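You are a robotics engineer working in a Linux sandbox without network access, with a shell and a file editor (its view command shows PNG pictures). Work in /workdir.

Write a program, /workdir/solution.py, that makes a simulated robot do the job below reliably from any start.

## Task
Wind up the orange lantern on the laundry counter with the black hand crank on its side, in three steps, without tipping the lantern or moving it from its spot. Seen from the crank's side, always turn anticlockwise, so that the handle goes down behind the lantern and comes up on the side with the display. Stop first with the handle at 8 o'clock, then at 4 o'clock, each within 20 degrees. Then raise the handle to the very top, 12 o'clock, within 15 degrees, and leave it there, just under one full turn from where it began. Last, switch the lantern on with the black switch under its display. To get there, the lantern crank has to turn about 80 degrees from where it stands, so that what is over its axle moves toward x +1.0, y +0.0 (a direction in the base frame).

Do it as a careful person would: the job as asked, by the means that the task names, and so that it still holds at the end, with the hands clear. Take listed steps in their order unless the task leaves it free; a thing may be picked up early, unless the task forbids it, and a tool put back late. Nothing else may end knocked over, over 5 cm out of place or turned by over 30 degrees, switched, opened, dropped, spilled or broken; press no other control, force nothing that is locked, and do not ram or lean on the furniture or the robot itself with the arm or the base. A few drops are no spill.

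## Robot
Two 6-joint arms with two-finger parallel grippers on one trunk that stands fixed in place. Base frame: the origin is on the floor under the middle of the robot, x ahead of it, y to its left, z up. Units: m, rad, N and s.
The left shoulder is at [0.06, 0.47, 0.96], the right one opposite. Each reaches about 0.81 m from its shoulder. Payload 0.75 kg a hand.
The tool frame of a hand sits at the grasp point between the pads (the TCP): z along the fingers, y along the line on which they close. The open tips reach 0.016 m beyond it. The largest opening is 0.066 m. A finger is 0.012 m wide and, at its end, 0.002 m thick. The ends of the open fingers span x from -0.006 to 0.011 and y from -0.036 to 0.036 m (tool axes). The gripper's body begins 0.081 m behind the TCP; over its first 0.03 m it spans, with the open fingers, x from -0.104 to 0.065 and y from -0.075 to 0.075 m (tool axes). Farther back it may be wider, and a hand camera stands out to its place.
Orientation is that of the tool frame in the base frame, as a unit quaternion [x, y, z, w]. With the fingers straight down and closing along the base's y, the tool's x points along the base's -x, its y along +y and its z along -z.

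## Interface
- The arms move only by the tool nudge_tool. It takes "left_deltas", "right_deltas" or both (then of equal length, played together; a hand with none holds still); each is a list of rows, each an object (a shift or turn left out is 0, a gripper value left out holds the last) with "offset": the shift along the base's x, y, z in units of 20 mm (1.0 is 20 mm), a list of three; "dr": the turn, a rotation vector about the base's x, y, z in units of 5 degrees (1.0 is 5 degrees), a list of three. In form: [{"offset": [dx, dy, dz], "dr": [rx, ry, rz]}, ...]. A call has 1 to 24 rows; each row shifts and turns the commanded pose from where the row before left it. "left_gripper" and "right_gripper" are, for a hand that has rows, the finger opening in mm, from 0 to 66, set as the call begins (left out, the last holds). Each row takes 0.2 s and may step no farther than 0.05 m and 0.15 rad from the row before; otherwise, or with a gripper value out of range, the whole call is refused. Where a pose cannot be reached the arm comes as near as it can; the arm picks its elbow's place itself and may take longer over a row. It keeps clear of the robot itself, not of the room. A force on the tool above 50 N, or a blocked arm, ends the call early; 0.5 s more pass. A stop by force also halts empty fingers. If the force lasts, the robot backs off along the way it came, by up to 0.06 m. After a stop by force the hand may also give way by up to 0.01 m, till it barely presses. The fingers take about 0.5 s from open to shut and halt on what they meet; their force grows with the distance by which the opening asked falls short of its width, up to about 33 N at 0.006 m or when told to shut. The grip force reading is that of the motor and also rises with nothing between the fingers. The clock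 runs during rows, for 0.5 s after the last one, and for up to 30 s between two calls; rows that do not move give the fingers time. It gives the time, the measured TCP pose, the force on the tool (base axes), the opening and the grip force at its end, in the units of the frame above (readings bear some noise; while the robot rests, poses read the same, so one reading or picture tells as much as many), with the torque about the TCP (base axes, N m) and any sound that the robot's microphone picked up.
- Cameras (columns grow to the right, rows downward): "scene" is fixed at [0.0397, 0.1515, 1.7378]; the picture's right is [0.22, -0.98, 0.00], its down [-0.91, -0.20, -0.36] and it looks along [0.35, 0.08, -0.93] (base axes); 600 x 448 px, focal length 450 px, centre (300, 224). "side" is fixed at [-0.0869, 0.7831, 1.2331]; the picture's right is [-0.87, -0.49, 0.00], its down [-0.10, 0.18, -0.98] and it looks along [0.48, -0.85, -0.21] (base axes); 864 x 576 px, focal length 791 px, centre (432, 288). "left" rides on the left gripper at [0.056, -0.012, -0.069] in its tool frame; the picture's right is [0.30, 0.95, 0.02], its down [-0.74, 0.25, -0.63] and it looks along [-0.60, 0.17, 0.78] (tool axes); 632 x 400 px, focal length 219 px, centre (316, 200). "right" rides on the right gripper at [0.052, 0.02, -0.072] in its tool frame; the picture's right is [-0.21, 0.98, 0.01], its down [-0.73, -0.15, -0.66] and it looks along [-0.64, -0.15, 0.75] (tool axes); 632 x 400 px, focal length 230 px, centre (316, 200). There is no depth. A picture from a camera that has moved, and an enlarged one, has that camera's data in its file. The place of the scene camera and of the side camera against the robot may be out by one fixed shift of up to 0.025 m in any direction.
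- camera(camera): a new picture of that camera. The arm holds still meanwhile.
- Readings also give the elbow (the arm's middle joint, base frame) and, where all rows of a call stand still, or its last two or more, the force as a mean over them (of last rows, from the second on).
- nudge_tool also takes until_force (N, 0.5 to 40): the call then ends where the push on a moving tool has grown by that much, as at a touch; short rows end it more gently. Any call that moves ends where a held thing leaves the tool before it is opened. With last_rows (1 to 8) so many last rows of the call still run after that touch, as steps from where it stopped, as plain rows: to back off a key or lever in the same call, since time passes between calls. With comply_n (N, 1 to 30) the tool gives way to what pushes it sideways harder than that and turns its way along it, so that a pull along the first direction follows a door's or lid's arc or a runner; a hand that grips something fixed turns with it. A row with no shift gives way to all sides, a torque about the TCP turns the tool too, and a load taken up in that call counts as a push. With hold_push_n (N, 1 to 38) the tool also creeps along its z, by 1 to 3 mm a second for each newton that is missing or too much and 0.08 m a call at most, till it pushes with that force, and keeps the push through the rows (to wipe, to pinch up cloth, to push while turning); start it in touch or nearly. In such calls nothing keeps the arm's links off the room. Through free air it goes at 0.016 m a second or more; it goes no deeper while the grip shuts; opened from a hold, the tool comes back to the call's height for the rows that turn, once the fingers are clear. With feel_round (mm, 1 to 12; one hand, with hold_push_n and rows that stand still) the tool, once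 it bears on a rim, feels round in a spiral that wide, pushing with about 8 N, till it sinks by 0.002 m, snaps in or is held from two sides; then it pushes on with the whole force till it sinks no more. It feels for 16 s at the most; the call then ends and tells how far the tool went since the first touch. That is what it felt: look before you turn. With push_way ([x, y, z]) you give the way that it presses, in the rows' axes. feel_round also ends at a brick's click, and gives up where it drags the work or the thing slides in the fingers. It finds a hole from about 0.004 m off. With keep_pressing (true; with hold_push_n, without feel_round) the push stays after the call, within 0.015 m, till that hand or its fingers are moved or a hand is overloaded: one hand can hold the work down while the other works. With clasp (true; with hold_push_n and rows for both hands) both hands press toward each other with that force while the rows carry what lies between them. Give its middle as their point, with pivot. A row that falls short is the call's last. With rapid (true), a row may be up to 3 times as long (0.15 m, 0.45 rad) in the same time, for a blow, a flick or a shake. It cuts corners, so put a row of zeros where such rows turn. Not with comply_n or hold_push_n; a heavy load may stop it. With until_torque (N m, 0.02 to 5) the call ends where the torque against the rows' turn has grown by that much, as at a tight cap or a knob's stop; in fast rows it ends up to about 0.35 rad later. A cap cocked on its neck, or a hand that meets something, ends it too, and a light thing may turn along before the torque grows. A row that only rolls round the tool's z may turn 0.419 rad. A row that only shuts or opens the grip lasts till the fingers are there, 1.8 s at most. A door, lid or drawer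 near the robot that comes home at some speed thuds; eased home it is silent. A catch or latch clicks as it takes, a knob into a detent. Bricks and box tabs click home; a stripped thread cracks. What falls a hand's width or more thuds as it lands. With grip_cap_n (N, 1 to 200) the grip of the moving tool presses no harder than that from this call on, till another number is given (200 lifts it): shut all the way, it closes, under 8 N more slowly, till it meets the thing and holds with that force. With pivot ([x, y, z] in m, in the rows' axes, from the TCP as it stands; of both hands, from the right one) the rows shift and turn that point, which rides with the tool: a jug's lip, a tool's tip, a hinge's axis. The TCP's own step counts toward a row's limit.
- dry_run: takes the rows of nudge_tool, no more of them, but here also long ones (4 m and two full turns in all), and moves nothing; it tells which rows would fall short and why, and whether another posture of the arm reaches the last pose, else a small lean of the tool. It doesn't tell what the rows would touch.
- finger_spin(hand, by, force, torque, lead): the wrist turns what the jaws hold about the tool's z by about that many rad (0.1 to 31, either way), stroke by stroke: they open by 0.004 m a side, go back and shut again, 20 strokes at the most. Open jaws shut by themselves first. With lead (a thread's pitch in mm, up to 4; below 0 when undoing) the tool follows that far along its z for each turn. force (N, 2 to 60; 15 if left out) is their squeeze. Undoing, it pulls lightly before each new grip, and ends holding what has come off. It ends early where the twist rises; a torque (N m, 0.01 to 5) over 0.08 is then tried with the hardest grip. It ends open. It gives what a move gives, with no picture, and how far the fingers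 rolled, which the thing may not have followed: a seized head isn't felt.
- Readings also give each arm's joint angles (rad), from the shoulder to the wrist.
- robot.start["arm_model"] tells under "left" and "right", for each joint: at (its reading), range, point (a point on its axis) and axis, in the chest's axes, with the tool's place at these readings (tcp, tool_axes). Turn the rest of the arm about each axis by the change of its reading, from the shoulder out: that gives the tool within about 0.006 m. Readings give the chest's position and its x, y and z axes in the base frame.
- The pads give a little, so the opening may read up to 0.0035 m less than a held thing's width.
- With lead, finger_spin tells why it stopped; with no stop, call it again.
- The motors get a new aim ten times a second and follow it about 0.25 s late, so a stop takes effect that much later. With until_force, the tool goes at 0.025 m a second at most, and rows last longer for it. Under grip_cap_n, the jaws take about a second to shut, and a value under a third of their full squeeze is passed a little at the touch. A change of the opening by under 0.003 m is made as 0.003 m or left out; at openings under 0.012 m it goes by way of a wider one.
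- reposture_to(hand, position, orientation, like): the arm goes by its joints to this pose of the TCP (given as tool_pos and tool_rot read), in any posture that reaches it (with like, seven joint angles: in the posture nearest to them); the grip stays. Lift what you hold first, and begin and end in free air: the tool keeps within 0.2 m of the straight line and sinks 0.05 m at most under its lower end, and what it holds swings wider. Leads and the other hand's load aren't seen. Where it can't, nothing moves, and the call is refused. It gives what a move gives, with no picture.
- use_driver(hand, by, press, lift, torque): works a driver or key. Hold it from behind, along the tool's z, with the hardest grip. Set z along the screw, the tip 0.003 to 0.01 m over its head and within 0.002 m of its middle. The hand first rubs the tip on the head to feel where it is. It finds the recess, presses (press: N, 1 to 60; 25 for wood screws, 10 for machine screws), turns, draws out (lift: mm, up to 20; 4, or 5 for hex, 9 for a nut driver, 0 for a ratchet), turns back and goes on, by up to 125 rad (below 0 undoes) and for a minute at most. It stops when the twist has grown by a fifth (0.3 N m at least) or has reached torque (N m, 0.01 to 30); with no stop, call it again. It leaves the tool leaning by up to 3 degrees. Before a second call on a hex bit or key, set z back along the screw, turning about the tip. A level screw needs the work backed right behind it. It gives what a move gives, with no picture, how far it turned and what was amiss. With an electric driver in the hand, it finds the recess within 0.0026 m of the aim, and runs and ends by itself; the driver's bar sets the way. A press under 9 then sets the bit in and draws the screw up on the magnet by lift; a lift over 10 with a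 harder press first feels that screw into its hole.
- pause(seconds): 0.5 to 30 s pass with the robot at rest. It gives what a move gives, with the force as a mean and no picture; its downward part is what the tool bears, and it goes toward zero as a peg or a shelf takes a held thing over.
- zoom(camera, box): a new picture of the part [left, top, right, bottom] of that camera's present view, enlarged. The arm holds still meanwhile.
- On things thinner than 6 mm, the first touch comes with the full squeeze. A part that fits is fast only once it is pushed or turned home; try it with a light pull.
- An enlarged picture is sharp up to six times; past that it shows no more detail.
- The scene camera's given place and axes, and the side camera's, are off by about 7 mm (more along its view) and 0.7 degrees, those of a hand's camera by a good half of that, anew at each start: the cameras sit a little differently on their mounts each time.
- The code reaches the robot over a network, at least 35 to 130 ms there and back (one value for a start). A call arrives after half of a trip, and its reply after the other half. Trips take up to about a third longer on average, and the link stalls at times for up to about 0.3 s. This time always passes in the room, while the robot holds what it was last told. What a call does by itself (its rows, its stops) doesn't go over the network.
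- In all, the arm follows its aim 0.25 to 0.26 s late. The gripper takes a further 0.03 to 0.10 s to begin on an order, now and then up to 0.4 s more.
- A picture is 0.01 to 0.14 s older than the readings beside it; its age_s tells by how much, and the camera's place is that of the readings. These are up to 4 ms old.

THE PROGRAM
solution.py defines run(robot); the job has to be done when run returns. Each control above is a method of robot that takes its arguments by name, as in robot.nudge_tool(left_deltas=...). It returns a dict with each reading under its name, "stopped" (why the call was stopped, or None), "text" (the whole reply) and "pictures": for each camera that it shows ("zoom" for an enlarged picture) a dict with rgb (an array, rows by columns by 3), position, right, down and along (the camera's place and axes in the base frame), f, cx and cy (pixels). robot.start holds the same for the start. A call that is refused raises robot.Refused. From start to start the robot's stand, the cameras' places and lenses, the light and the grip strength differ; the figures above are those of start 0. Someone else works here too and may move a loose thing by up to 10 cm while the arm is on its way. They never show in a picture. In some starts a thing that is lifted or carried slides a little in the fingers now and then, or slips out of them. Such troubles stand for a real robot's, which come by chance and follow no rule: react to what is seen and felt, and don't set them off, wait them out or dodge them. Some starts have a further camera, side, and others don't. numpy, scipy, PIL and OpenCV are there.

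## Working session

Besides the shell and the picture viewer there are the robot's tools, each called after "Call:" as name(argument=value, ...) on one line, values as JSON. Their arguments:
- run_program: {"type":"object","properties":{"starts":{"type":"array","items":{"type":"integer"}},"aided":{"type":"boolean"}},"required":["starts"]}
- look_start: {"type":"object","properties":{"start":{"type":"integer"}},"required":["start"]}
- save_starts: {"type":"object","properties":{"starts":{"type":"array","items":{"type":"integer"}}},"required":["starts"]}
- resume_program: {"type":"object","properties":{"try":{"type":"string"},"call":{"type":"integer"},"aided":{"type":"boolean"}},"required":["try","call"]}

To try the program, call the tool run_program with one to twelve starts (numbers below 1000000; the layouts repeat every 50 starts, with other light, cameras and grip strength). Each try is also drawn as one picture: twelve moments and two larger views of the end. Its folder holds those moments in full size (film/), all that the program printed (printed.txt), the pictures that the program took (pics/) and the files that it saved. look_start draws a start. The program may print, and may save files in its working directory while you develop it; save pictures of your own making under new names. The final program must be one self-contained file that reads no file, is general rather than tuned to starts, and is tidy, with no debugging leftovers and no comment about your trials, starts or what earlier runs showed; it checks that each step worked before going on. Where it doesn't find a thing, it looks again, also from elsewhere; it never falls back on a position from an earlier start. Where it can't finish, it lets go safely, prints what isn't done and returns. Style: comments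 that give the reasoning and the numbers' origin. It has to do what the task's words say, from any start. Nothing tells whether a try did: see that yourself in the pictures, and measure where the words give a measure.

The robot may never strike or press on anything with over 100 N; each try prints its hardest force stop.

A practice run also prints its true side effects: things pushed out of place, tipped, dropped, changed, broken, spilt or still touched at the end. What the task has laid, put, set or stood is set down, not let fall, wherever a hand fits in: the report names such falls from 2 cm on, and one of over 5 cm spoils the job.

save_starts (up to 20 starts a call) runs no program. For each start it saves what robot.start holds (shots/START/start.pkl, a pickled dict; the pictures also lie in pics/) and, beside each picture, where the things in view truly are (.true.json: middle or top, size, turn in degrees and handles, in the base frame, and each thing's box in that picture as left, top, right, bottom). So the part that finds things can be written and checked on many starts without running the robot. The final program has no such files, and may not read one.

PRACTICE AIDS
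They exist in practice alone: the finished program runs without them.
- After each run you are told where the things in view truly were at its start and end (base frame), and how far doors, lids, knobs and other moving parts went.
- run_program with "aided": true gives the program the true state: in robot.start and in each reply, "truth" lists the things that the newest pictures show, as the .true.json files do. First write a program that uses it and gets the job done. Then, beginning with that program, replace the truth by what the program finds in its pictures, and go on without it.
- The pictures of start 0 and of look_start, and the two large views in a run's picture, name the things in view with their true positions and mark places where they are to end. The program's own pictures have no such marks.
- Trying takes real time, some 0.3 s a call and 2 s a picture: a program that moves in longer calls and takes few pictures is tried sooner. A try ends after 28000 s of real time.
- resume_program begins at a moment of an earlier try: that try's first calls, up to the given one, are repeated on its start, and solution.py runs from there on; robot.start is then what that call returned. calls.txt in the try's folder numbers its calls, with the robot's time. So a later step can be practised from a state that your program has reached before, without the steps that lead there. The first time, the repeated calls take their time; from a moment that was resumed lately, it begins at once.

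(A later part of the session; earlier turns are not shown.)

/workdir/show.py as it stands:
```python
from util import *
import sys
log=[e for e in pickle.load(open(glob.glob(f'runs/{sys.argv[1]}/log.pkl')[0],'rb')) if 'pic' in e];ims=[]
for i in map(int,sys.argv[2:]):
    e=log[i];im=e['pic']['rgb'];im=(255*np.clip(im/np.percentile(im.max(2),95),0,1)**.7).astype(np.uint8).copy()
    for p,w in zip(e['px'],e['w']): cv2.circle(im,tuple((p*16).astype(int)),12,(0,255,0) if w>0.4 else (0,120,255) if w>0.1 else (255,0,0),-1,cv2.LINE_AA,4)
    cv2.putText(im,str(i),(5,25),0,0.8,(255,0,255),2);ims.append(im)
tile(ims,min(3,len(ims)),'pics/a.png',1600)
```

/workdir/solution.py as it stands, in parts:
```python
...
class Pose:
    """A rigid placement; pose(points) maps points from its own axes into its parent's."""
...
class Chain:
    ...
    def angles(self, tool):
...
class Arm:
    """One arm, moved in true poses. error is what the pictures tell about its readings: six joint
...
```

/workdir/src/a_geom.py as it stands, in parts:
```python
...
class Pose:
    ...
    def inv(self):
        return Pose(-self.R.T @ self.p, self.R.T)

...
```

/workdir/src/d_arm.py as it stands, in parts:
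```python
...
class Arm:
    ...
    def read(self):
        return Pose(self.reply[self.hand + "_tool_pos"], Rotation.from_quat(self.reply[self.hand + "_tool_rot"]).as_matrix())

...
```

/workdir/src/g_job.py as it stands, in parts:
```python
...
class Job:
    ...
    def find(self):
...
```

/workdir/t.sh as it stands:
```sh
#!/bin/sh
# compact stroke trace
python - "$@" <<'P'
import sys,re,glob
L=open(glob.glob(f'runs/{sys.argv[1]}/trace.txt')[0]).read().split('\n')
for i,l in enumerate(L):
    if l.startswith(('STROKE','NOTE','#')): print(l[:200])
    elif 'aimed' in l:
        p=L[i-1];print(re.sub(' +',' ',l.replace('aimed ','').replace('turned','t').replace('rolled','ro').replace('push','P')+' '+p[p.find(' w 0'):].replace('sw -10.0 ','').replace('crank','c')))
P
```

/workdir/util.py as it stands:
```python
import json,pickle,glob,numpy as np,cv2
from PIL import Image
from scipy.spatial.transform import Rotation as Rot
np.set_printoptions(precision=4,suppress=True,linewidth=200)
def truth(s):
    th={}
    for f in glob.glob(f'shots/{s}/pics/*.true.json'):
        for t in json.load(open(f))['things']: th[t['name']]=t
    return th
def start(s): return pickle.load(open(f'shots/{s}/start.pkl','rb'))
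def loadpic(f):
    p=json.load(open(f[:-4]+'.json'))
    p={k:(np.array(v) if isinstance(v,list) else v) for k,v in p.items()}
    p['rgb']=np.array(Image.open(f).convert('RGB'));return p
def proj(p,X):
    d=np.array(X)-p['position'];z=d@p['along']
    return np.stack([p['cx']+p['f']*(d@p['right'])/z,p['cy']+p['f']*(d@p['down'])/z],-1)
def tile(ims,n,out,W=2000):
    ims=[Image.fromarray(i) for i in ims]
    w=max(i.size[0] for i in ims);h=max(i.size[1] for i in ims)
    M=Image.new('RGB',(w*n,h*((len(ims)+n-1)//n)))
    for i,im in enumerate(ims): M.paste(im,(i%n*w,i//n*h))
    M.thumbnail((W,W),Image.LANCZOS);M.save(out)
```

```bash
cd /workdir && ./t.sh 021_start1 | cut -c1-200; echo; ./t.sh 021_start3 | cut -c1-200; tail -5 runs/021_start3/trace.txt | cut -c1-200;  echo; tail -12 runs/021_start6/trace.txt | cut -c1-200
```

```text
# hold dip 29.999999999999996 0.06640631545693676
# held 34 [3.5, 2.4, 31.8] || crank 40.0 sw -10.0 d[0 0] yaw +0 tilt 0
STROKE 26/46:80 e9
 8.0 t 7.1 ro 9.3 est 43.4 P [7. 0. 0.] felt [ 5.4 -3.4 -0.7] 1 r 45.4 a 75.8 H [ 4. 5. 31.] w 0.0168 || c 47.5 d[0 0] yaw +0 tilt 0
 15.1 t 15.8 ro 18.8 est 52.1 P [7.4 1.7 0.4] felt [ 5.2 -2.3 0.7] 1 r 45.5 a 75.8 H [ 5. 4. 32.] w 0.0166 || c 56.1 d[0 0] yaw +0 tilt 0
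 23.8 t 23.4 ro 27.3 est 59.7 P [7.1 2.9 0. ] felt [ 5.9 -2.5 1.3] 1 r 45.5 a 75.9 H [ 4. 4. 32.] w 0.0166 || c 64.2 d[0 0] yaw -1 tilt 0
 31.4 t 31.8 ro 36.5 est 68.1 P [ 7.2 4.1 -0.6] felt [ 6.9 -1.3 -0.4] 1 r 45.9 a 75.8 H [ 4. 4. 32.] w 0.0166 || c 73.1 d[0 0] yaw -1 tilt 0
 39.8 t 40.3 ro 45.6 est 76.7 P [ 7.1 4.8 -0.4] felt [ 7.5 -2.5 1.6] 1 r 45.9 a 75.9 H [ 4. 4. 30.] w 0.0166 || c 82.0 d[0 0] yaw -1 tilt 0
 48.3 t 48.5 ro 54.8 est 84.8 P [ 6.9 6.1 -1.2] felt [ 8.7 -1. 1.1] 1 r 46.2 a 75.9 H [ 4. 5. 32.] w 0.0166 || c 90.9 d[0 0] yaw -1 tilt 0
 56.5 t 56.8 ro 63.7 est 93.2 P [ 6.8 6.5 -1.8] felt [10.7 -5.1 1.5] 1 r 46.2 a 75.8 H [ 4. 4. 31.] w 0.0166 || c 99.8 d[0 0] yaw -1 tilt 0
 64.8 t 65.5 ro 72.7 est 101.8 P [ 6.7 8. -2.6] felt [11.7 -1.9 -0.5] 1 r 45.8 a 76.7 H [ 3. 4. 32.] w 0.0166 || c 108.6 d[0 0] yaw -1 tilt 0
 73.5 t 74.4 ro 81.7 est 110.8 P [ 6.4 8. -2.3] felt [13.8 -1.5 -2.5] 1 r 46.1 a 78.3 H [ 4. 4. 30.] w 0.0166 || c 117.2 d[0 0] yaw -1 tilt 0
 82.4 t 82.6 ro 90.3 est 119.0 P [ 6. 8. -1.1] felt [16. -2.8 -2.3] 1 r 46.2 a 79.7 H [ 4. 3. 31.] w 0.0166 || c 125.1 d[0 0] yaw -2 tilt 0
#   sweep q0.70 crank 125.0 sup 0.56 89 || crank 125.2 sw -10.0 d[1 0] yaw -2 tilt 0
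# stop 125.04619383420682 || crank 125.2 sw -10.0 d[1 0] yaw -2 tilt 0
STROKE 38/22:38 e10
 8.0 t 4.5 ro 9.1 est 126.2 P [5.9 0. 0. ] felt [10.2 -0.6 -1.1] 1 r 44.8 a 75.8 H [ 4. 3. 31.] w 0.0158 || c 129.9 d[0 0] yaw -1 tilt 0
 12.5 t 9.5 ro 18.4 est 131.2 P [7.4 0.3 0.6] felt [12. -0.9 2.1] 1 r 45.1 a 75.4 H [ 4. 4. 31.] w 0.0157 || c 134.6 d[0 0] yaw -1 tilt 0
 17.5 t 16.9 ro 27.8 est 138.6 P [ 8.6 0.8 -0.5] felt [13.8 -0.5 0.3] 1 r 45.1 a 75.2 H [ 4. 3. 31.] w 0.0157 || c 141.6 d[0 0] yaw -1 tilt 0
 24.9 t 24.6 ro 37.3 est 146.4 P [ 8.8 1. -0.6] felt [14.2 0.6 0.4] 1 r 45.1 a 74.8 H [ 4. 4. 32.] w 0.0155 || c 149.5 d[0 0] yaw -1 tilt 0
 32.6 t 32.8 ro 46.5 est 154.5 P [ 8.9 0.7 -0.8] felt [15.6 0.3 1.1] 1 r 45.0 a 74.6 H [ 3. 2. 33.] w 0.0154 || c 157.9 d[0 0] yaw -1 tilt 0
 40.8 t 40.4 ro 55.6 est 162.1 P [ 8.8 0.5 -1.4] felt [19.6 -1.5 2.5] 1 r 45.5 a 76.2 H [ 3. 2. 32.] w 0.0152 || c 163.3 d[0 0] yaw -1 tilt 0
#   sweep q0.65 crank 163.0 sup 0.58 72 || crank 163.3 sw -10.0 d[0 0] yaw -1 tilt 0
STROKE 38/18:77 e6
 8.0 t 7.3 ro 8.9 est 166.8 P [9. 0. 0.] felt [10.4 1.1 -0. ] 1 r 43.7 a 77.0 H [ 3. 3. 32.] w 0.0162 || c 170.4 d[0 0] yaw -1 tilt 0
 15.3 t 17.1 ro 18.1 est 176.6 P [ 9.3 -0.5 0. ] felt [12.1 1.3 0.8] 1 r 43.9 a 77.0 H [ 2. 2. 32.] w 0.0162 || c 179.3 d[0 0] yaw -1 tilt 0
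 25.1 t 26.5 ro 27.3 est 186.0 P [ 8.5 -1.2 -0.4] felt [8.7 0.5 2. ] 1 r 44.3 a 76.8 H [ 4. 5. 34.] w 0.0162 || c 188.0 d[0 1] yaw -1 tilt 0
 34.5 t 36.0 ro 36.5 est 195.5 P [ 8. -1.4 -1.4] felt [6.9 0.5 0.5] 1 r 44.4 a 76.8 H [ 6. 5. 34.] w 0.0162 || c 197.0 d[0 1] yaw -1 tilt 0
 44.0 t 44.3 ro 45.2 est 203.7 P [ 7.4 -1.7 -1.6] felt [ 9.4 -1.2 1.6] 1 r 44.5 a 76.4 H [ 5. 5. 34.] w 0.0162 || c 205.3 d[-1 1] yaw -1 tilt 0
 52.3 t 53.3 ro 53.9 est 212.7 P [ 7.3 -1.1 -2.4] felt [ 7.2 -1. -0.8] 1 r 44.8 a 76.6 H [ 4. 4. 33.] w 0.0162 || c 213.8 d[-1 1] yaw +0 tilt 0
 61.3 t 61.6 ro 62.4 est 221.0 P [ 6.9 -0.6 -2. ] felt [8.4 0.5 1.6] 1 r 45.2 a 75.8 H [ 5. 5. 33.] w 0.0162 || c 221.7 d[-1 1] yaw +0 tilt 0
 69.6 t 70.5 ro 70.8 est 229.9 P [ 6.8 -0.8 -2.8] felt [10.3 1.7 1.6] 1 r 45.4 a 75.7 H [ 3. 5. 32.] w 0.0162 || c 230.1 d[-1 1] yaw +0 tilt 0
 78.5 t 78.8 ro 79.1 est 238.2 P [ 6.4 -1.6 -3.6] felt [7.1 2.6 0.9] 1 r 45.6 a 75.4 H [ 2. 4. 32.] w 0.0162 || c 238.4 d[-1 1] yaw +0 tilt 0
#   sweep q0.67 crank 238.8 sup 0.59 104 || crank 238.5 sw -10.0 d[-1  1] yaw +0 tilt 0
# stop 238.80544881749233 || crank 238.5 sw -10.0 d[-1  1] yaw +0 tilt 0
STROKE 30/2:116 e9
 8.0 t 9.0 ro 8.8 est 244.4 P [6.3 0. 0. ] felt [ 5.4 -1. 2.1] 1 r 45.4 a 76.1 H [ 2. 2. 31.] w 0.0166 || c 247.1 d[-2 2] yaw +0 tilt 0
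 17.0 t 17.4 ro 17.7 est 252.8 P [ 5.9 0.5 -1.1] felt [ 6.8 1.4 -0. ] 1 r 45.4 a 75.7 H [ 2. 3. 31.] w 0.0166 || c 255.7 d[-2 2] yaw +0 tilt 0
 25.4 t 25.5 ro 26.2 est 260.8 P [ 5.7 -0.2 -1. ] felt [6.3 0.9 0.5] 1 r 45.4 a 75.6 H [ 2. 2. 31.] w 0.0166 || c 263.8 d[-2 2] yaw +0 tilt 0
 33.5 t 33.4 ro 34.7 est 268.8 P [ 5.7 -0.7 -1.3] felt [7. 0.5 1.3] 1 r 45.2 a 75.3 H [ 2. 4. 32.] w 0.0166 || c 272.1 d[-2 2] yaw +0 tilt 0
 41.4 t 41.3 ro 42.7 est 276.7 P [ 5.7 -0.9 -2. ] felt [4.4 2.9 1.7] 1 r 45.0 a 75.2 H [ 2. 4. 32.] w 0.0166 || c 279.9 d[-2 2] yaw +0 tilt 0
 49.3 t 48.6 ro 50.8 est 283.9 P [ 5.8 -2.4 -2.8] felt [4.7 1.5 0.2] 1 r 45.1 a 75.1 H [ 2. 3. 31.] w 0.0166 || c 287.1 d[-2 2] yaw +0 tilt 0
 56.6 t 54.7 ro 59.2 est 290.0 P [ 6. -3.1 -2.9] felt [5.5 0. 0.5] 1 r 44.6 a 74.7 H [ 3. 4. 30.] w 0.0166 || c 292.6 d[-2 2] yaw +0 tilt 0
 62.7 t 59.7 ro 67.9 est 295.1 P [ 6.8 -3.1 -3.2] felt [4.3 0.3 0.9] 1 r 44.4 a 74.6 H [ 3. 4. 31.] w 0.0166 || c 297.5 d[-2 2] yaw +0 tilt 0
 67.7 t 61.4 ro 76.4 est 296.8 P [ 8. -3.3 -3.7] felt [7. 1. 0.9] 1 r 43.4 a 74.2 H [ 3. 4. 31.] w 0.0168 || c 298.5 d[-2 2] yaw +0 tilt 0
 69.4 t 67.2 ro 84.6 est 302.6 P [10.5 -3.8 -4.1] felt [ 7. 1.4 -0.4] 1 r 42.8 a 74.2 H [ 3. 4. 31.] w 0.0168 || c 303.7 d[-2 2] yaw +0 tilt 0
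 75.2 t 73.4 ro 93.2 est 308.8 P [11.4 -4.4 -3.9] felt [4.4 3.8 2.3] 1 r 42.9 a 74.2 H [ 2. 4. 31.] w 0.0166 || c 310.0 d[-2 2] yaw +0 tilt 0
 81.4 t 81.2 ro 101.5 est 316.6 P [12.1 -6.4 -5.1] felt [ 3.4 -0.4 0.6] 1 r 42.4 a 74.7 H [ 4. 3. 31.] w 0.0166 || c 317.1 d[-1 2] yaw +0 tilt 0
 89.2 t 89.3 ro 109.9 est 324.6 P [12.2 -6.2 -5.4] felt [-0.3 2.3 1.4] 1 r 41.6 a 74.7 H [ 4. 3. 30.] w 0.0166 || c 324.0 d[-1 2] yaw -1 tilt 0
 97.3 t 97.6 ro 118.6 est 333.0 P [12.2 -7.3 -6.1] felt [-9.2 4.6 2.6] 1 r 38.1 a 76.2 H [ 4. 4. 30.] w 0.017 || c 324.2 d[2 2] yaw -3 tilt 0
 105.6 t 105.9 ro 128.3 est 341.3 P [12. -8. -7.4] felt [ 1.2 -2. -4.8] 1 r 35.0 a 77.6 H [ 4. 2. 32.] w 0.017 || c 324.3 d[6 1] yaw -6 tilt 0
#   sweep q0.61 crank 325.3 sup 0.60 102 || crank 324.3 sw -10.0 d[6 1] yaw -6 tilt 0
STROKE 46/18:30 e11
 8.0 t 16.6 ro 7.8 est 338.0 P [11.9 0. 0. ] felt [ 7.2 2.7 -5.7] 1 r 39.4 a 91.1 H [-1. -5. 28.] w 0.0154 || c 325.5 d[19 14] yaw -7 tilt 0
 24.6 t 32.5 ro 15.4 est 353.9 P [ 8.5 -1.4 2.9] felt [ 5.3 0.5 -6. ] 1 r 39.8 a 92.7 H [-0. -5. 28.] w 0.0154 || c 331.4 d[23 15] yaw -8 tilt 0
#   sweep q0.66 crank 332.1 sup 0.64 99 || crank 331.5 sw -10.0 d[23 15] yaw -8 tilt 0
STROKE 46/18:23 e11
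 8.0 t 5.5 ro 8.4 est 334.0 P [5.3 0. 0. ] felt [ 1.9 -4.5 -0.7] 1 r 42.9 a 76.7 H [-0. -4. 26.] w 0.0154 || c 331.4 d[25 16] yaw -10 tilt 0
 13.5 t 12.4 ro 16.4 est 340.9 P [6.3 2.2 0.4] felt [ 1.6 -2.6 1.5] 1 r 42.4 a 76.8 H [ 0. -4. 27.] w 0.015 || c 335.0 d[26 16] yaw -11 tilt 0
 20.4 t 20.4 ro 23.9 est 348.9 P [ 6.7 3.5 -0.4] felt [ 0.7 -2.7 -0.8] 1 r 42.8 a 78.9 H [ 0. -3. 27.] w 0.015 || c 342.1 d[26 16] yaw -12 tilt 0
 26.4 t 27.2 ro 29.2 est 355.7 P [6.7 4.9 0. ] felt [-14.8 -3.3 -1. ] 1 r 43.0 a 82.6 H [ 1. -6. 28.] w 0.015 || c 346.4 d[29 15] yaw -13 tilt 1
#   sweep q0.61 crank 347.1 sup 0.57 101 || crank 346.5 sw -10.0 d[29 16] yaw -13 tilt 0
STROKE 46/18:8 e11
 8.0 t 8.2 ro 8.2 est 351.5 P [6.4 0. 0. ] felt [ 0.1 -6. -0.1] 1 r 41.7 a 76.7 H [ 1. -4. 26.] w 0.0142 || c 346.5 d[30 16] yaw -15 tilt 0
 11.4 t 11.2 ro 11.1 est 354.5 P [6.3 3. 0.1] felt [ 1.5 -3.2 0.4] 1 r 40.9 a 78.2 H [ 0. -5. 27.] w 0.0142 || c 346.6 d[31 16] yaw -16 tilt 0
#   sweep q0.66 crank 347.0 sup 0.60 102 || crank 346.6 sw -10.0 d[31 16] yaw -16 tilt 0
STROKE 46/18:8 e11
 8.0 t 8.8 ro 8.0 est 352.2 P [6.4 0. 0. ] felt [-3.3 -6.4 -0.5] 1 r 42.7 a 80.0 H [ 0. -4. 26.] w 0.0149 || c 346.6 d[33 16] yaw -19 tilt 0
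 11.5 t 11.5 ro 10.0 est 354.9 P [6. 3.2 0.2] felt [-2.1 -4.8 -3.3] 1 r 41.9 a 81.6 H [ 0. -5. 26.] w 0.0149 || c 348.2 d[34 16] yaw -20 tilt 0
#   sweep q0.63 crank 348.7 sup 0.58 104 || crank 348.2 sw -10.0 d[34 16] yaw -20 tilt 0
STROKE 50/22:6 e12
 8.0 t 8.4 ro 7.1 est 353.5 P [6. 0. 0.] felt [-4.7 -9. -2.5] 1 r 41.7 a 79.7 H [ 0. -4. 27.] w 0.0144 || c 349.8 d[37 16] yaw -24 tilt 0
#   sweep q0.62 crank 350.3 sup 0.59 106 || crank 349.9 sw -10.0 d[37 16] yaw -24 tilt 0
# stop 350.2712317597796 || crank 349.9 sw -10.0 d[37 16] yaw -24 tilt 0
# press [ 0. 25.]
NOTE None {'heard': 'click'}

# hold dip 24.0 0.06730425442513799
# held 31 [3.5, 8.5, 39.0] || crank 40.0 sw -10.0 d[0 0] yaw +0 tilt 0
STROKE 46/30:80 e7
 8.0 t 4.4 ro 8.7 est 40.5 P [7. 0. 0.] felt [10.4 0.3 -1.5] 1 r 46.3 a 75.7 H [ 5. 7. 37.] w 0.015 || c 40.5 d[ 2 -2] yaw +0 tilt 0
 12.4 t 9.2 ro 17.7 est 45.3 P [ 8.5 -0.1 0.8] felt [10.7 -0.8 0.2] 1 r 46.1 a 76.0 H [ 5. 7. 38.] w 0.0146 || c 44.8 d[ 2 -2] yaw +0 tilt 0
 17.2 t 15.5 ro 26.6 est 51.7 P [9.7 0.3 0.7] felt [11.4 -2.6 0.9] 1 r 46.1 a 75.8 H [ 5. 7. 38.] w 0.0144 || c 51.2 d[ 2 -2] yaw +0 tilt 0
 23.5 t 23.2 ro 35.3 est 59.4 P [10.4 1.6 0.2] felt [ 9.7 -2.8 0.6] 1 r 46.4 a 76.0 H [ 6. 7. 38.] w 0.0144 || c 59.4 d[ 2 -2] yaw +0 tilt 0
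 31.2 t 31.3 ro 44.1 est 67.5 P [10.5 3. -0.1] felt [10.2 -2.1 2.2] 1 r 46.8 a 76.1 H [ 5. 7. 38.] w 0.0144 || c 68.0 d[ 2 -2] yaw +0 tilt 0
 39.3 t 39.2 ro 52.5 est 75.4 P [10.5 4. -1.2] felt [11.4 -4.3 1.6] 1 r 47.0 a 76.3 H [ 5. 8. 38.] w 0.0143 || c 76.3 d[ 2 -2] yaw +0 tilt 0
 47.2 t 47.1 ro 60.9 est 83.2 P [10.5 6.2 -2. ] felt [12.2 -5.9 1.9] 1 r 47.2 a 76.4 H [ 5. 8. 39.] w 0.0143 || c 84.5 d[ 2 -2] yaw +0 tilt 0
 55.1 t 55.3 ro 69.7 est 91.5 P [10.6 8. -2.9] felt [14.7 -4.3 1.8] 1 r 47.4 a 76.2 H [ 6. 7. 37.] w 0.0143 || c 93.2 d[ 2 -2] yaw +0 tilt 0
 63.3 t 63.4 ro 78.6 est 99.5 P [10.5 8. -3.8] felt [ 18.7 -11.2 4.6] 1 r 47.5 a 76.6 H [ 5. 7. 39.] w 0.0143 || c 102.0 d[ 2 -2] yaw +0 tilt 0
 71.4 t 71.1 ro 87.3 est 107.3 P [10.5 8. -6.1] felt [ 24. -17.5 4.3] 1 r 47.6 a 76.6 H [ 5. 5. 38.] w 0.0143 || c 110.6 d[ 2 -2] yaw +0 tilt 0
 79.1 t 80.1 ro 96.6 est 116.3 P [10.6 8. -8. ] felt [ 57.7 -68.1 22.4] 1 r 47.3 a 76.4 H [ 6. 6. 38.] w 0.0143 || c 119.7 d[ 2 -2] yaw +0 tilt 0
#   sweep q0.70 crank 119.8 sup 0.60 110 || crank 119.8 sw -10.0 d[ 2 -2] yaw +0 tilt 0
# stop 119.80471283709582 || crank 119.8 sw -10.0 d[ 2 -2] yaw +0 tilt 0
STROKE 42/30:60 e2
STROKE 42/30:60 e2
 71.5 l 20  err [ 6.1 -2.3 19.4] [-2.3 -0.6  1.8] F [ 26 -11   8] w 0.0387 || crank 119.8 sw -10.0 d[ 3 -3] yaw +0 tilt 0
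   pic 11 q0.69 n285 [ 1.2 -2.1 -0.3] [-0.1  0.   0.  -0.4] crank 119.4 sup 0.58 102 || crank 119.8 sw -10.0 d[ 3 -3] yaw +0 tilt 0
 76.1 l 13  err [ 0.5 -9.9 27. ] [-2.6 -1.5 -0.1] F [ 21 -16  16] w 0.0374 || crank 124.3 sw -10.0 d[-14   9] yaw +2 tilt 0
   pic 12 q0.07 n377 [-5.   1.1  4.5] [-0.5  0.5 -0.7 -0. ] crank 119.3 sup 0.01 77 || crank 124.3 sw -10.0 d[-14   9] yaw +2 tilt 0

   pic 6 q0.68 n254 [ 8.  -7.5  1.6] [-0.7 -0.7 -0.6 -0.2] crank 39.2 sup 0.00 0 || crank 40.0 sw -10.0 d[0 0] yaw +0 tilt 0
 16.4 r 11  err [ 0.7  0.9 -0.5] [-0.  -0.   0.4] F [-15 -17  -6] w 0.066 || crank 40.0 sw -10.0 d[0 0] yaw +0 tilt 0
   pic 7 q0.76 n279 [-0.  -1.1  0.1] [-0.2  0.1  0.1  0. ] crank 39.2 sup 0.00 0 || crank 40.0 sw -10.0 d[0 0] yaw +0 tilt 0
 18.1 r 3  err [ 0.7  0.5 -2.9] [-0.6 -0.   0.3] F [13 17  5] w 0.066 || crank 40.0 sw -10.0 d[0 0] yaw +0 tilt 0
# hold dip 24.0 0.0670212456531365
 19.6 r 4  err [-0.1 -0.5  0.6] [ 0.  -0.3  0.3] F [15 20 11] w 0.066 || crank 40.0 sw -10.0 d[0 0] yaw +0 tilt 0
 21.4 r 6  err [-0.  -0.8  0.5] [ 0.  -0.3  0.3] F [10 14 17] w 0.066 || crank 40.0 sw -10.0 d[0 0] yaw +0 tilt 0
 22.8 r 4  err [-0.2 -1.2  0.7] [-0.  -0.2  0.4] F [ 7  9 20] w 0.066 || crank 40.0 sw -10.0 d[0 0] yaw +0 tilt 0
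 23.9 r 3  err [-0.1 -1.3  0.7] [-0.  -0.2  0.4] F [12 14 29] w 0.066 || crank 40.0 sw -10.0 d[0 0] yaw +0 tilt 0
 24.9 r 2  err [ 0.1 -1.5  0.6] [-0.1 -0.2  0.2] F [ 6  7 29] w 0.066 || crank 40.0 sw -10.0 d[ 0 -1] yaw +0 tilt 0
NOTE stopped in row 2 (right hand): the force on the tool passed its limit at 50 N (the readings are from after the stop); the commanded pose is now the measured one {'stopped in row 2 (right hand)': 
 26.3 r 2  err [-0.4 -0.7  1. ] [ 0.2 -0.2  0.3] F [6 7 5] w 0.066 || crank 40.0 sw -10.0 d[0 0] yaw +0 tilt 0
```

View /workdir/runs/021_start1/film.png

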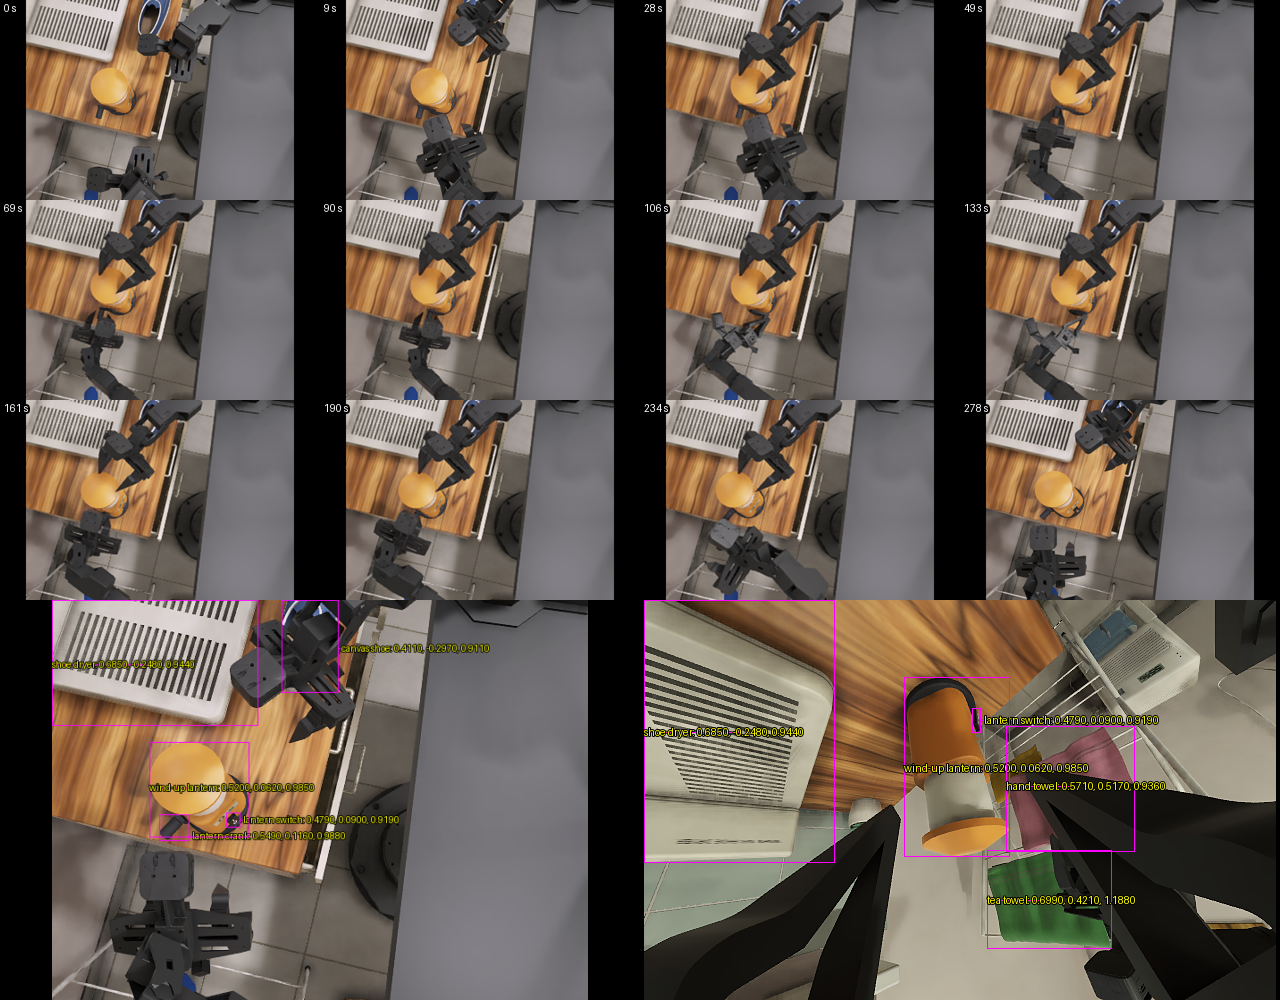

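```bash
cd /workdir && python - <<'P'
import pickle,numpy as np
from scipy.spatial.transform import Rotation as R
np.set_printoptions(precision=1,suppress=True,linewidth=200)
L=[e for e in pickle.load(open('runs/021_start1/log.pkl','rb')) if 'o' in e]
T={l.split()[0]:l[l.find('||'):] for l in open('runs/021_start1/trace.txt').read().split('\n') if l.strip()}
p0=None;last=None
for e in L:
    o=e['o']
    if o['time_s']<19: continue
    p=np.array(o['right_tool_pos']);r=R.from_quat(o['right_tool_rot'])
    if p0 is None: p0,r0=p,r
    if last is None or np.abs(p-last).max()>0.0006 or e['hand']=='right':
        print(o['time_s'],e['hand'][0],(p-p0)*1000,(r*r0.inv()).as_rotvec(degrees=True),o['right_contact_force'],o['right_ft_torque'],(e['cmd'][0]-p)*1000 if e['hand']=='right' else '',T.get('%.1f'%o['time_s']));last=p
P
sed -n '/^# press/,$p' runs/021_start1/trace.txt | cut -c1-180
```

```text
19.4 r [0. 0. 0.] [0. 0. 0.] [6.3, 8.0, 8.7] [-0.36, 0.39, 0.01] [-1.6 -0.8  8.6] || crank 40.0 sw -10.0 d[0 0] yaw +0 tilt 0
20.5 r [-0.5 -0.9 -1.8] [-0.5  0.5 -0. ] [-10.8, -15.2, -9.3] [0.35, -0.21, 0.02] [-1.9 -0.2 15.7] || crank 40.0 sw -10.0 d[0 0] yaw +0 tilt 0
21.8 r [-0.9 -0.7  1.9] [-0.6  0.2 -0.1] [-1.5, -3.4, -8.5] [0.06, -0.03, 0.03] [-5.  -4.  32.3] || crank 40.0 sw -10.0 d[0 0] yaw +0 tilt 0
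23.0 r [-0.8  0.1 -4.1] [-0.4  0.1 -0.4] [16.8, 20.3, 7.9] [-0.33, 0.38, -0.01] [-5.7 -4.8 27.9] || crank 40.0 sw -10.0 d[0 0] yaw +0 tilt 0
24.5 r [ -1.5   0.  -10.3] [-0.4 -0.3  0.1] [14.4, 18.5, 10.0] [-0.21, -0.07, 0.0] [-4.2 -3.6 12. ] || crank 40.0 sw -10.0 d[0 0] yaw +0 tilt 0
26.1 r [ -1.9  -1.1 -10.6] [-0.5 -0.3  0.3] [12.5, 15.6, 17.9] [-0.06, -0.19, 0.08] [ -2.6  -0.9 -16.6] || crank 40.0 sw -10.0 d[0 0] yaw +0 tilt 0
27.6 r [ -2.9  -2.7 -11. ] [-0.5  0.1 -0.2] [-1.0, -1.8, 16.6] [0.58, -0.36, -0.01] [ -1.1   1.1 -36.4] || crank 40.0 sw -10.0 d[0 0] yaw +0 tilt 0
28.8 r [ -2.9  -2.8 -11.1] [-0.6  0.2 -0.1] [-0.4, -4.5, 19.9] [0.69, -0.44, 0.0] [ -1.1   1.2 -50.7] || crank 40.0 sw -10.0 d[0 0] yaw +0 tilt 0
30.0 r [ -2.8  -2.6 -11.4] [-0.4  0.2 -0.2] [5.0, 3.8, 32.1] [0.51, -0.29, 0.06] [ -1.3   0.9 -61.8] || crank 40.0 sw -10.0 d[0 0] yaw +0 tilt 0
31.0 r [ -2.7  -2.7 -11.4] [-0.4  0.2 -0.2] [3.5, 2.4, 31.8] [0.46, -0.26, 0.02] [ -1.6   0.7 -70.4] || crank 40.0 sw -10.0 d[0 0] yaw +0 tilt 0
56.2 l [ -1.8  -3.4 -11.7] [-0.6  0.2 -0.4] [3.6, 2.6, 31.2] [0.55, -0.45, -0.19]  || crank 125.1 sw -10.0 d[0 0] yaw -2 tilt 0
74.9 l [ -2.4  -3.1 -11.5] [-0.6  0.1 -0.3] [3.7, 2.7, 30.8] [0.54, -0.39, 0.13]  || crank 129.9 sw -10.0 d[0 0] yaw -1 tilt 0
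96.8 l [ -3.1  -2.4 -11.3] [-0.5  0.1 -0.2] [4.5, 5.1, 34.5] [0.09, 0.07, 0.23]  || crank 188.0 sw -10.0 d[0 1] yaw -1 tilt 0
100.8 l [ -3.9  -2.2 -11.5] [-0.5  0.1 -0.2] [4.1, 3.7, 32.8] [0.26, -0.08, 0.14]  || crank 213.8 sw -10.0 d[-1  1] yaw +0 tilt 0
123.0 l [ -4.5  -1.5 -11.3] [-0.5  0.1 -0. ] [2.2, 2.4, 31.2] [0.58, -0.48, 0.0]  || crank 247.1 sw -10.0 d[-2  2] yaw +0 tilt 0
139.4 l [ -2.2  -3.5 -11.6] [-0.5  0.1 -0.2] [4.1, 3.5, 30.4] [0.63, -0.55, -0.13]  || crank 324.2 sw -10.0 d[2 2] yaw -3 tilt 0
140.7 l [ -0.4  -5.1 -11.9] [-1.  -0.1 -0.3] [4.2, 2.4, 32.0] [0.57, -0.45, -0.05]  || crank 324.3 sw -10.0 d[6 1] yaw -6 tilt 0
157.8 l [ -1.2  -4.7 -11.8] [-1.  -0.1 -0.3] [3.3, 1.0, 31.4] [0.43, -0.46, 0.03]  || crank 324.3 sw -10.0 d[6 2] yaw -5 tilt 0
159.2 l [ -0.5  -7.3 -15.9] [-1.7  0.3 -0.3] [-0.6, -5.1, 27.9] [0.39, -0.48, -0.09]  || crank 325.5 sw -10.0 d[19 14] yaw -7 tilt 0
160.7 l [  1.1  -8.5 -17.2] [-2.1 -0.1 -0.2] [-0.3, -5.2, 27.8] [0.12, -0.43, -0.02]  || crank 331.4 sw -10.0 d[23 15] yaw -8 tilt 0
173.3 l [  0.6  -7.7 -17.5] [-2.6 -0.7  0.2] [-0.4, -3.8, 26.0] [-0.19, -0.54, -0.07]  || crank 331.4 sw -10.0 d[25 16] yaw -10 tilt 0
177.1 l [  4.1 -10.7 -17.9] [-3.  -1.1 -0. ] [0.9, -6.0, 27.9] [-0.21, -0.64, -0.24]  || crank 346.4 sw -10.0 d[29 15] yaw -13 tilt 1
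178.9 l [  1.4  -8.2 -17.9] [-3.1 -1.4  0.4] [0.6, -4.2, 26.3] [-0.42, -0.53, 0.14]  || crank 346.5 sw -10.0 d[29 16] yaw -13 tilt 0
250.8 l [  1.9  -8.3 -18.6] [-3.3 -1.6  0.4] [-0.1, -4.8, 25.8] [-0.14, -0.87, -0.08]  || crank 349.9 sw 10.0 d[38 15] yaw -25 tilt 0
254.2 l [  2.8  -9.1 -18.5] [-3.4 -1.6  0.5] [0.8, -4.7, 28.1] [-0.3, -0.84, -0.05]  || crank 349.9 sw 10.0 d[41 14] yaw -28 tilt 0
274.4 r [-3.1 -3.4 18.5] [-0.  -0.2 -0.2] [-6.9, -9.3, -11.1] [0.37, -0.24, 0.02] [-5.  -4.  23.4] || crank 349.9 sw 10.0 d[40 15] yaw -30 tilt 0
276.8 r [-64.3 -70.7 -13.4] [-21.6  17.5  -2.4] [5.5, 8.6, -0.5] [0.32, -0.29, -0.01] [-5.3 -5.  21.8] || crank 349.9 sw 10.0 d[40 15] yaw -30 tilt 0
# press [ 0. 25.]
237.9 l 39  err [ 0.2 -1.   0.6] [-0.2 -0.4  0.6] F [ 1 -1  4] w 0.0403 || crank 349.9 sw -10.0 d[37 16] yaw -24 tilt 0
   pic 27 q0.76 n449 [-0.5 -0.9 -3.3] [ 0.7  0.6 -1.1 -0.5] crank 349.8 sup 0.74 42 || crank 349.9 sw -10.0 d[37 16] yaw -24 tilt 0
241.0 l 8  err [ 2.3 -5.2  5.6] [-0.7 -0.7 -0.2] F [-9  8  2] w 0.0403 || crank 349.9 sw -10.0 d[37 16] yaw -24 tilt 0
   pic 28 q0.76 n435 [-0.2 -0.7 -0.9] [ 0.4  0.1 -0.5 -0.1] crank 349.7 sup 0.56 11 || crank 349.9 sw -10.0 d[37 16] yaw -24 tilt 0
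243.1 l 3  err [ 0.5 -0.2  5. ] [-0.9 -0.3  0.4] F [  7 -11  -7] w 0.0403 || crank 349.9 sw -10.0 d[37 16] yaw -24 tilt 0
244.3 l 3  err [-0.6  0.4 -1.7] [-0.2  0.4  0.1] F [ 0 -3  4] w 0.0403 || crank 349.9 sw -10.0 d[37 16] yaw -24 tilt 0
245.8 l 3 {'left_gripper': 0} err [-1.   0.6 -2.1] [-0.1  0.6  0.2] F [ 0 -1  2] w 0.0 || crank 349.9 sw -10.0 d[37 16] yaw -24 tilt 0
247.4 l 5  err [ 0.9 -1.   2.1] [-0.3  0.2 -0. ] F [-9  9  3] w 0.0 || crank 349.9 sw -10.0 d[37 16] yaw -24 tilt 0
   pic 29 q0.78 n206 [ 0.1 -0.4 -1. ] [ 0.   0.1 -0.4 -0.1] crank 349.7 sup 0.00 0 || crank 349.9 sw -10.0 d[37 16] yaw -24 tilt 0
249.2 l 2  err [1.7 0.6 0.7] [ 0.  -0.4  0.3] F [ 2 -3  5] w 0.0 || crank 349.9 sw -10.0 d[37 16] yaw -24 tilt 0
NOTE None {'heard': 'click'}
250.8 l 5  err [-2.6 -1.5 -0.3] [-0.1 -0.1 -0.2] F [-16  14   3] w 0.0 || crank 349.9 sw 10.0 d[38 15] yaw -25 tilt 0
251.7 l 1  err [-2.7 -2.2 -0.1] [-0.1  0.  -0.3] F [-17  12   3] w 0.0 || crank 349.9 sw 10.0 d[38 15] yaw -25 tilt 0
252.5 l 1  err [-0.1 -0.8  0.4] [-0.2 -0.  -0.1] F [-15  11   3] w 0.0 || crank 349.9 sw 10.0 d[40 15] yaw -26 tilt 0
253.4 l 1  err [ 0.3 -1.2  1.3] [-0.1 -0.4 -0.2] F [-14  10   6] w 0.0 || crank 349.9 sw 10.0 d[40 15] yaw -27 tilt 0
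254.2 l 1  err [2.7 0.3 2.3] [-0.1 -0.5  0. ] F [-15  13   3] w 0.0 || crank 349.9 sw 10.0 d[41 14] yaw -28 tilt 0
256.5 l 8  err [1.5 1.4 3.4] [-0.5 -0.1  0. ] F [  9 -11  -4] w 0.0 || crank 349.9 sw 10.0 d[41 14] yaw -28 tilt 0
257.9 l 3 {'left_gripper': 40.0} err [1.1 1.2 3.7] [-0.6 -0.3  0.1] F [ 10 -11  -6] w 0.04 || crank 349.9 sw 10.0 d[41 14] yaw -28 tilt 0
   pic 30 q0.62 n402 [ 4.2 -1.4 -1.4] [ 0.5  0.2 -0.4 -0.1] crank 349.6 sup 0.15 23 || crank 349.9 sw 10.0 d[41 14] yaw -28 tilt 0
270.1 l 37  err [-0.5  2.1 -1. ] [ 0.4 -0.3 -0.1] F [-1 -1 -8] w 0.04 || crank 349.9 sw 10.0 d[41 14] yaw -28 tilt 0
274.4 r 18  err [-0.4 -0.7  9.9] [ 0.3 -0.4 -0.1] F [ -7  -9 -11] w 0.0659 || crank 349.9 sw 10.0 d[40 15] yaw -30 tilt 0
276.8 r 9  err [ 4.1 -0.3  0.6] [ 0.1 -0.3 -0.6] F [6 9 0] w 0.0659 || crank 349.9 sw 10.0 d[40 15] yaw -30 tilt 0
   pic 31 q0.53 n331 [ 4.1 -3.   1.6] [-0.4 -0.6 -0.  -0.1] crank 349.6 sup 0.15 50 || crank 349.9 sw 10.0 d[40 15] yaw -30 tilt 0
   pic 32 q0.63 n273 [ 3.8 -2.2 -0.3] [ 0.  -0.1 -1.2 -0.1] crank 349.6 sup 0.00 0 || crank 349.9 sw 10.0 d[40 15] yaw -30 tilt 0
```

```bash
cd /workdir && sed -n '/^# stop/,$p' runs/021_start3/trace.txt | cut -c1-180; ls runs/021_start3/film runs/021_start3/pics | tr '\n' ' '
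```

```text
# stop 119.80471283709582 || crank 119.8 sw -10.0 d[ 2 -2] yaw +0 tilt 0
STROKE 42/30:60 e2
 71.5 l 20  err [ 6.1 -2.3 19.4] [-2.3 -0.6  1.8] F [ 26 -11   8] w 0.0387 || crank 119.8 sw -10.0 d[ 3 -3] yaw +0 tilt 0
   pic 11 q0.69 n285 [ 1.2 -2.1 -0.3] [-0.1  0.   0.  -0.4] crank 119.4 sup 0.58 102 || crank 119.8 sw -10.0 d[ 3 -3] yaw +0 tilt 0
 76.1 l 13  err [ 0.5 -9.9 27. ] [-2.6 -1.5 -0.1] F [ 21 -16  16] w 0.0374 || crank 124.3 sw -10.0 d[-14   9] yaw +2 tilt 0
   pic 12 q0.07 n377 [-5.   1.1  4.5] [-0.5  0.5 -0.7 -0. ] crank 119.3 sup 0.01 77 || crank 124.3 sw -10.0 d[-14   9] yaw +2 tilt 0
runs/021_start3/film: 00_0s.png 01_0s.png 02_9s.png 03_16s.png 04_22s.png 05_27s.png 06_38s.png 07_43s.png 08_49s.png 09_55s.png 10_71s.png 11_76s.png  runs/021_start3/pics: 000_left.json 000_left.png 000_right.json 000_right.png 000_scene.json 000_scene.png 000_side.json 000_side.png 001_scene.json 001_scene.png 002_zoom.json 002_zoom.png 006_scene.json 006_scene.png 007_zoom.json 007_zoom.png 008_left.json 008_left.png 009_right.json 009_right.png 011_right.json 011_right.png 014_right.json 014_right.png 027_left.json 027_left.png 029_left.json 029_left.png 050_left.json 050_left.png 055_left.json 055_left.png 057_left.json 057_left.png 
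```

View /workdir/runs/021_start3/film.png

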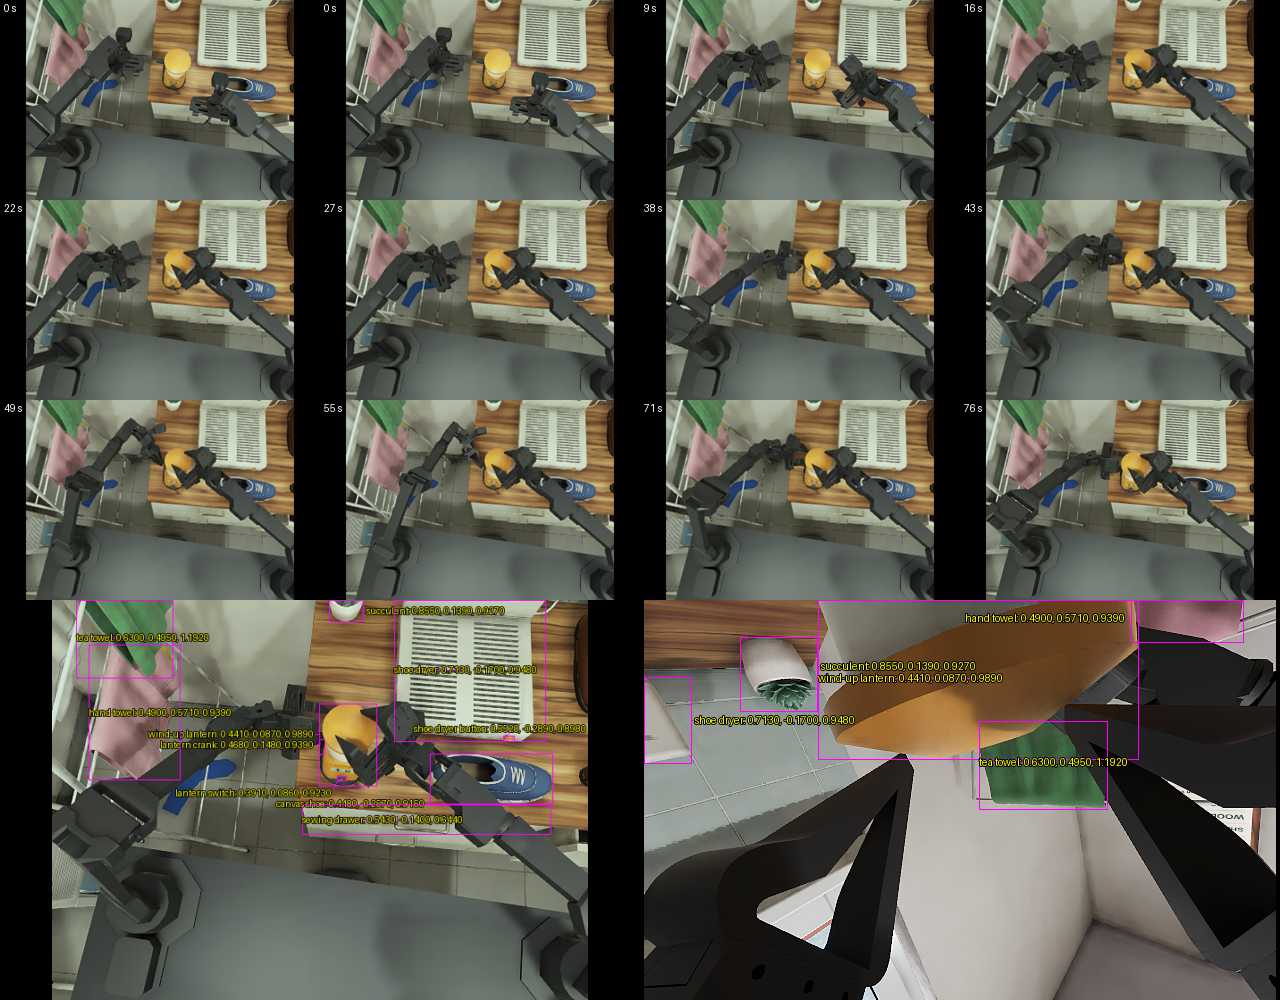

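```bash
cd /workdir && python show.py '021_start3' 10 11 12 && python - <<'P'
import pickle,numpy as np
import solution as S
from scipy.spatial.transform import Rotation as R
np.set_printoptions(precision=3,suppress=True,linewidth=200)
L=[e for e in pickle.load(open('runs/021_start3/log.pkl','rb')) if 'o' in e]
st=pickle.load(open('shots/3/start.pkl','rb'))
class F: start=st
a=S.Arm(F,'left')
for e in L[-8:]:
    o=e['o'];a.reply=o;r=a.read()
    print(o['time_s'],r.p,o['left_joint angles'],a.chain.angles(r),a.chain.angles(r)-a.chain.angles(S.Pose(*e['cmd'])),o['left_ft_torque'])
print(L[-1]['lag'],L[-2]['lag'])
P
tail -8 runs/021_start3/calls.txt | cut -c1-200
```

```text
49.5 [0.5   0.148 0.949] [0.337, 0.885, 0.0, 0.824, 0.93, 1.721, -0.963] [-0.337  1.081  0.63  -0.931  1.719  0.963] [-0.003 -0.021  0.006 -0.019  0.003  0.015] [-0.13, -0.45, 0.4]
50.7 [0.498 0.148 0.943] [0.328, 0.983, 0.0, 0.712, 1.004, 1.82, -0.833] [-0.328  1.18   0.514 -1.005  1.822  0.833] [ 0.003 -0.023  0.008 -0.022  0.001  0.016] [0.04, -0.39, 0.29]
51.9 [0.496 0.149 0.937] [0.323, 1.08, 0.0, 0.597, 1.086, 1.911, -0.691] [-0.322  1.276  0.402 -1.087  1.91   0.692] [ 0.011 -0.027  0.011 -0.017 -0.001  0.018] [-0.05, -0.4, 0.55]
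53.5 [0.492 0.148 0.931] [0.319, 1.183, 0.0, 0.482, 1.192, 1.991, -0.531] [-0.32   1.375  0.294 -1.19   1.987  0.536] [ 0.017 -0.02   0.003 -0.023  0.005  0.009] [0.04, 0.1, -0.32]
55.4 [0.492 0.148 0.93 ] [0.318, 1.185, 0.0, 0.487, 1.201, 1.99, -0.534] [-0.319  1.38   0.292 -1.2    1.989  0.534] [ 0.002  0.022  0.003 -0.007  0.004 -0.   ] [0.17, 0.02, -0.32]
56.8 [0.493 0.149 0.93 ] [0.318, 1.187, 0.0, 0.482, 1.196, 1.99, -0.531] [-0.319  1.381  0.286 -1.194  1.989  0.529] [ 0.003  0.024 -0.003 -0.001  0.003 -0.005] [-0.1, 0.05, -0.09]
71.5 [0.525 0.117 0.954] [0.382, 0.562, 0.0, 1.471, 1.276, 0.941, -1.918] [-0.383  0.757  1.277 -1.278  0.938  1.918] [ 0.004  0.01  -0.013 -0.029 -0.001 -0.014] [0.0, 0.44, -0.42]
76.1 [0.497 0.131 0.961] [0.454, 0.351, 0.0, 1.751, 1.299, 0.628, -2.379] [-0.454  0.546  1.556 -1.3    0.628  2.382] [-0.009 -0.013 -0.031 -0.032  0.012 -0.025] [-0.23, 0.46, -0.23]
[[ 0.004  0.019  0.016 -0.014  0.002  0.006]
 [ 0.     0.004 -0.009 -0.001 -0.005 -0.009]] [[ 0.003  0.031  0.016  0.007  0.008  0.006]
 [ 0.     0.004 -0.004 -0.001 -0.005 -0.002]]
39 55.4 s nudge_tool
40 56.8 s nudge_tool
41 56.9 s camera
42 60.6 s pause
43 71.5 s nudge_tool
44 71.5 s camera
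45 76.1 s nudge_tool
46 76.2 s camera
```

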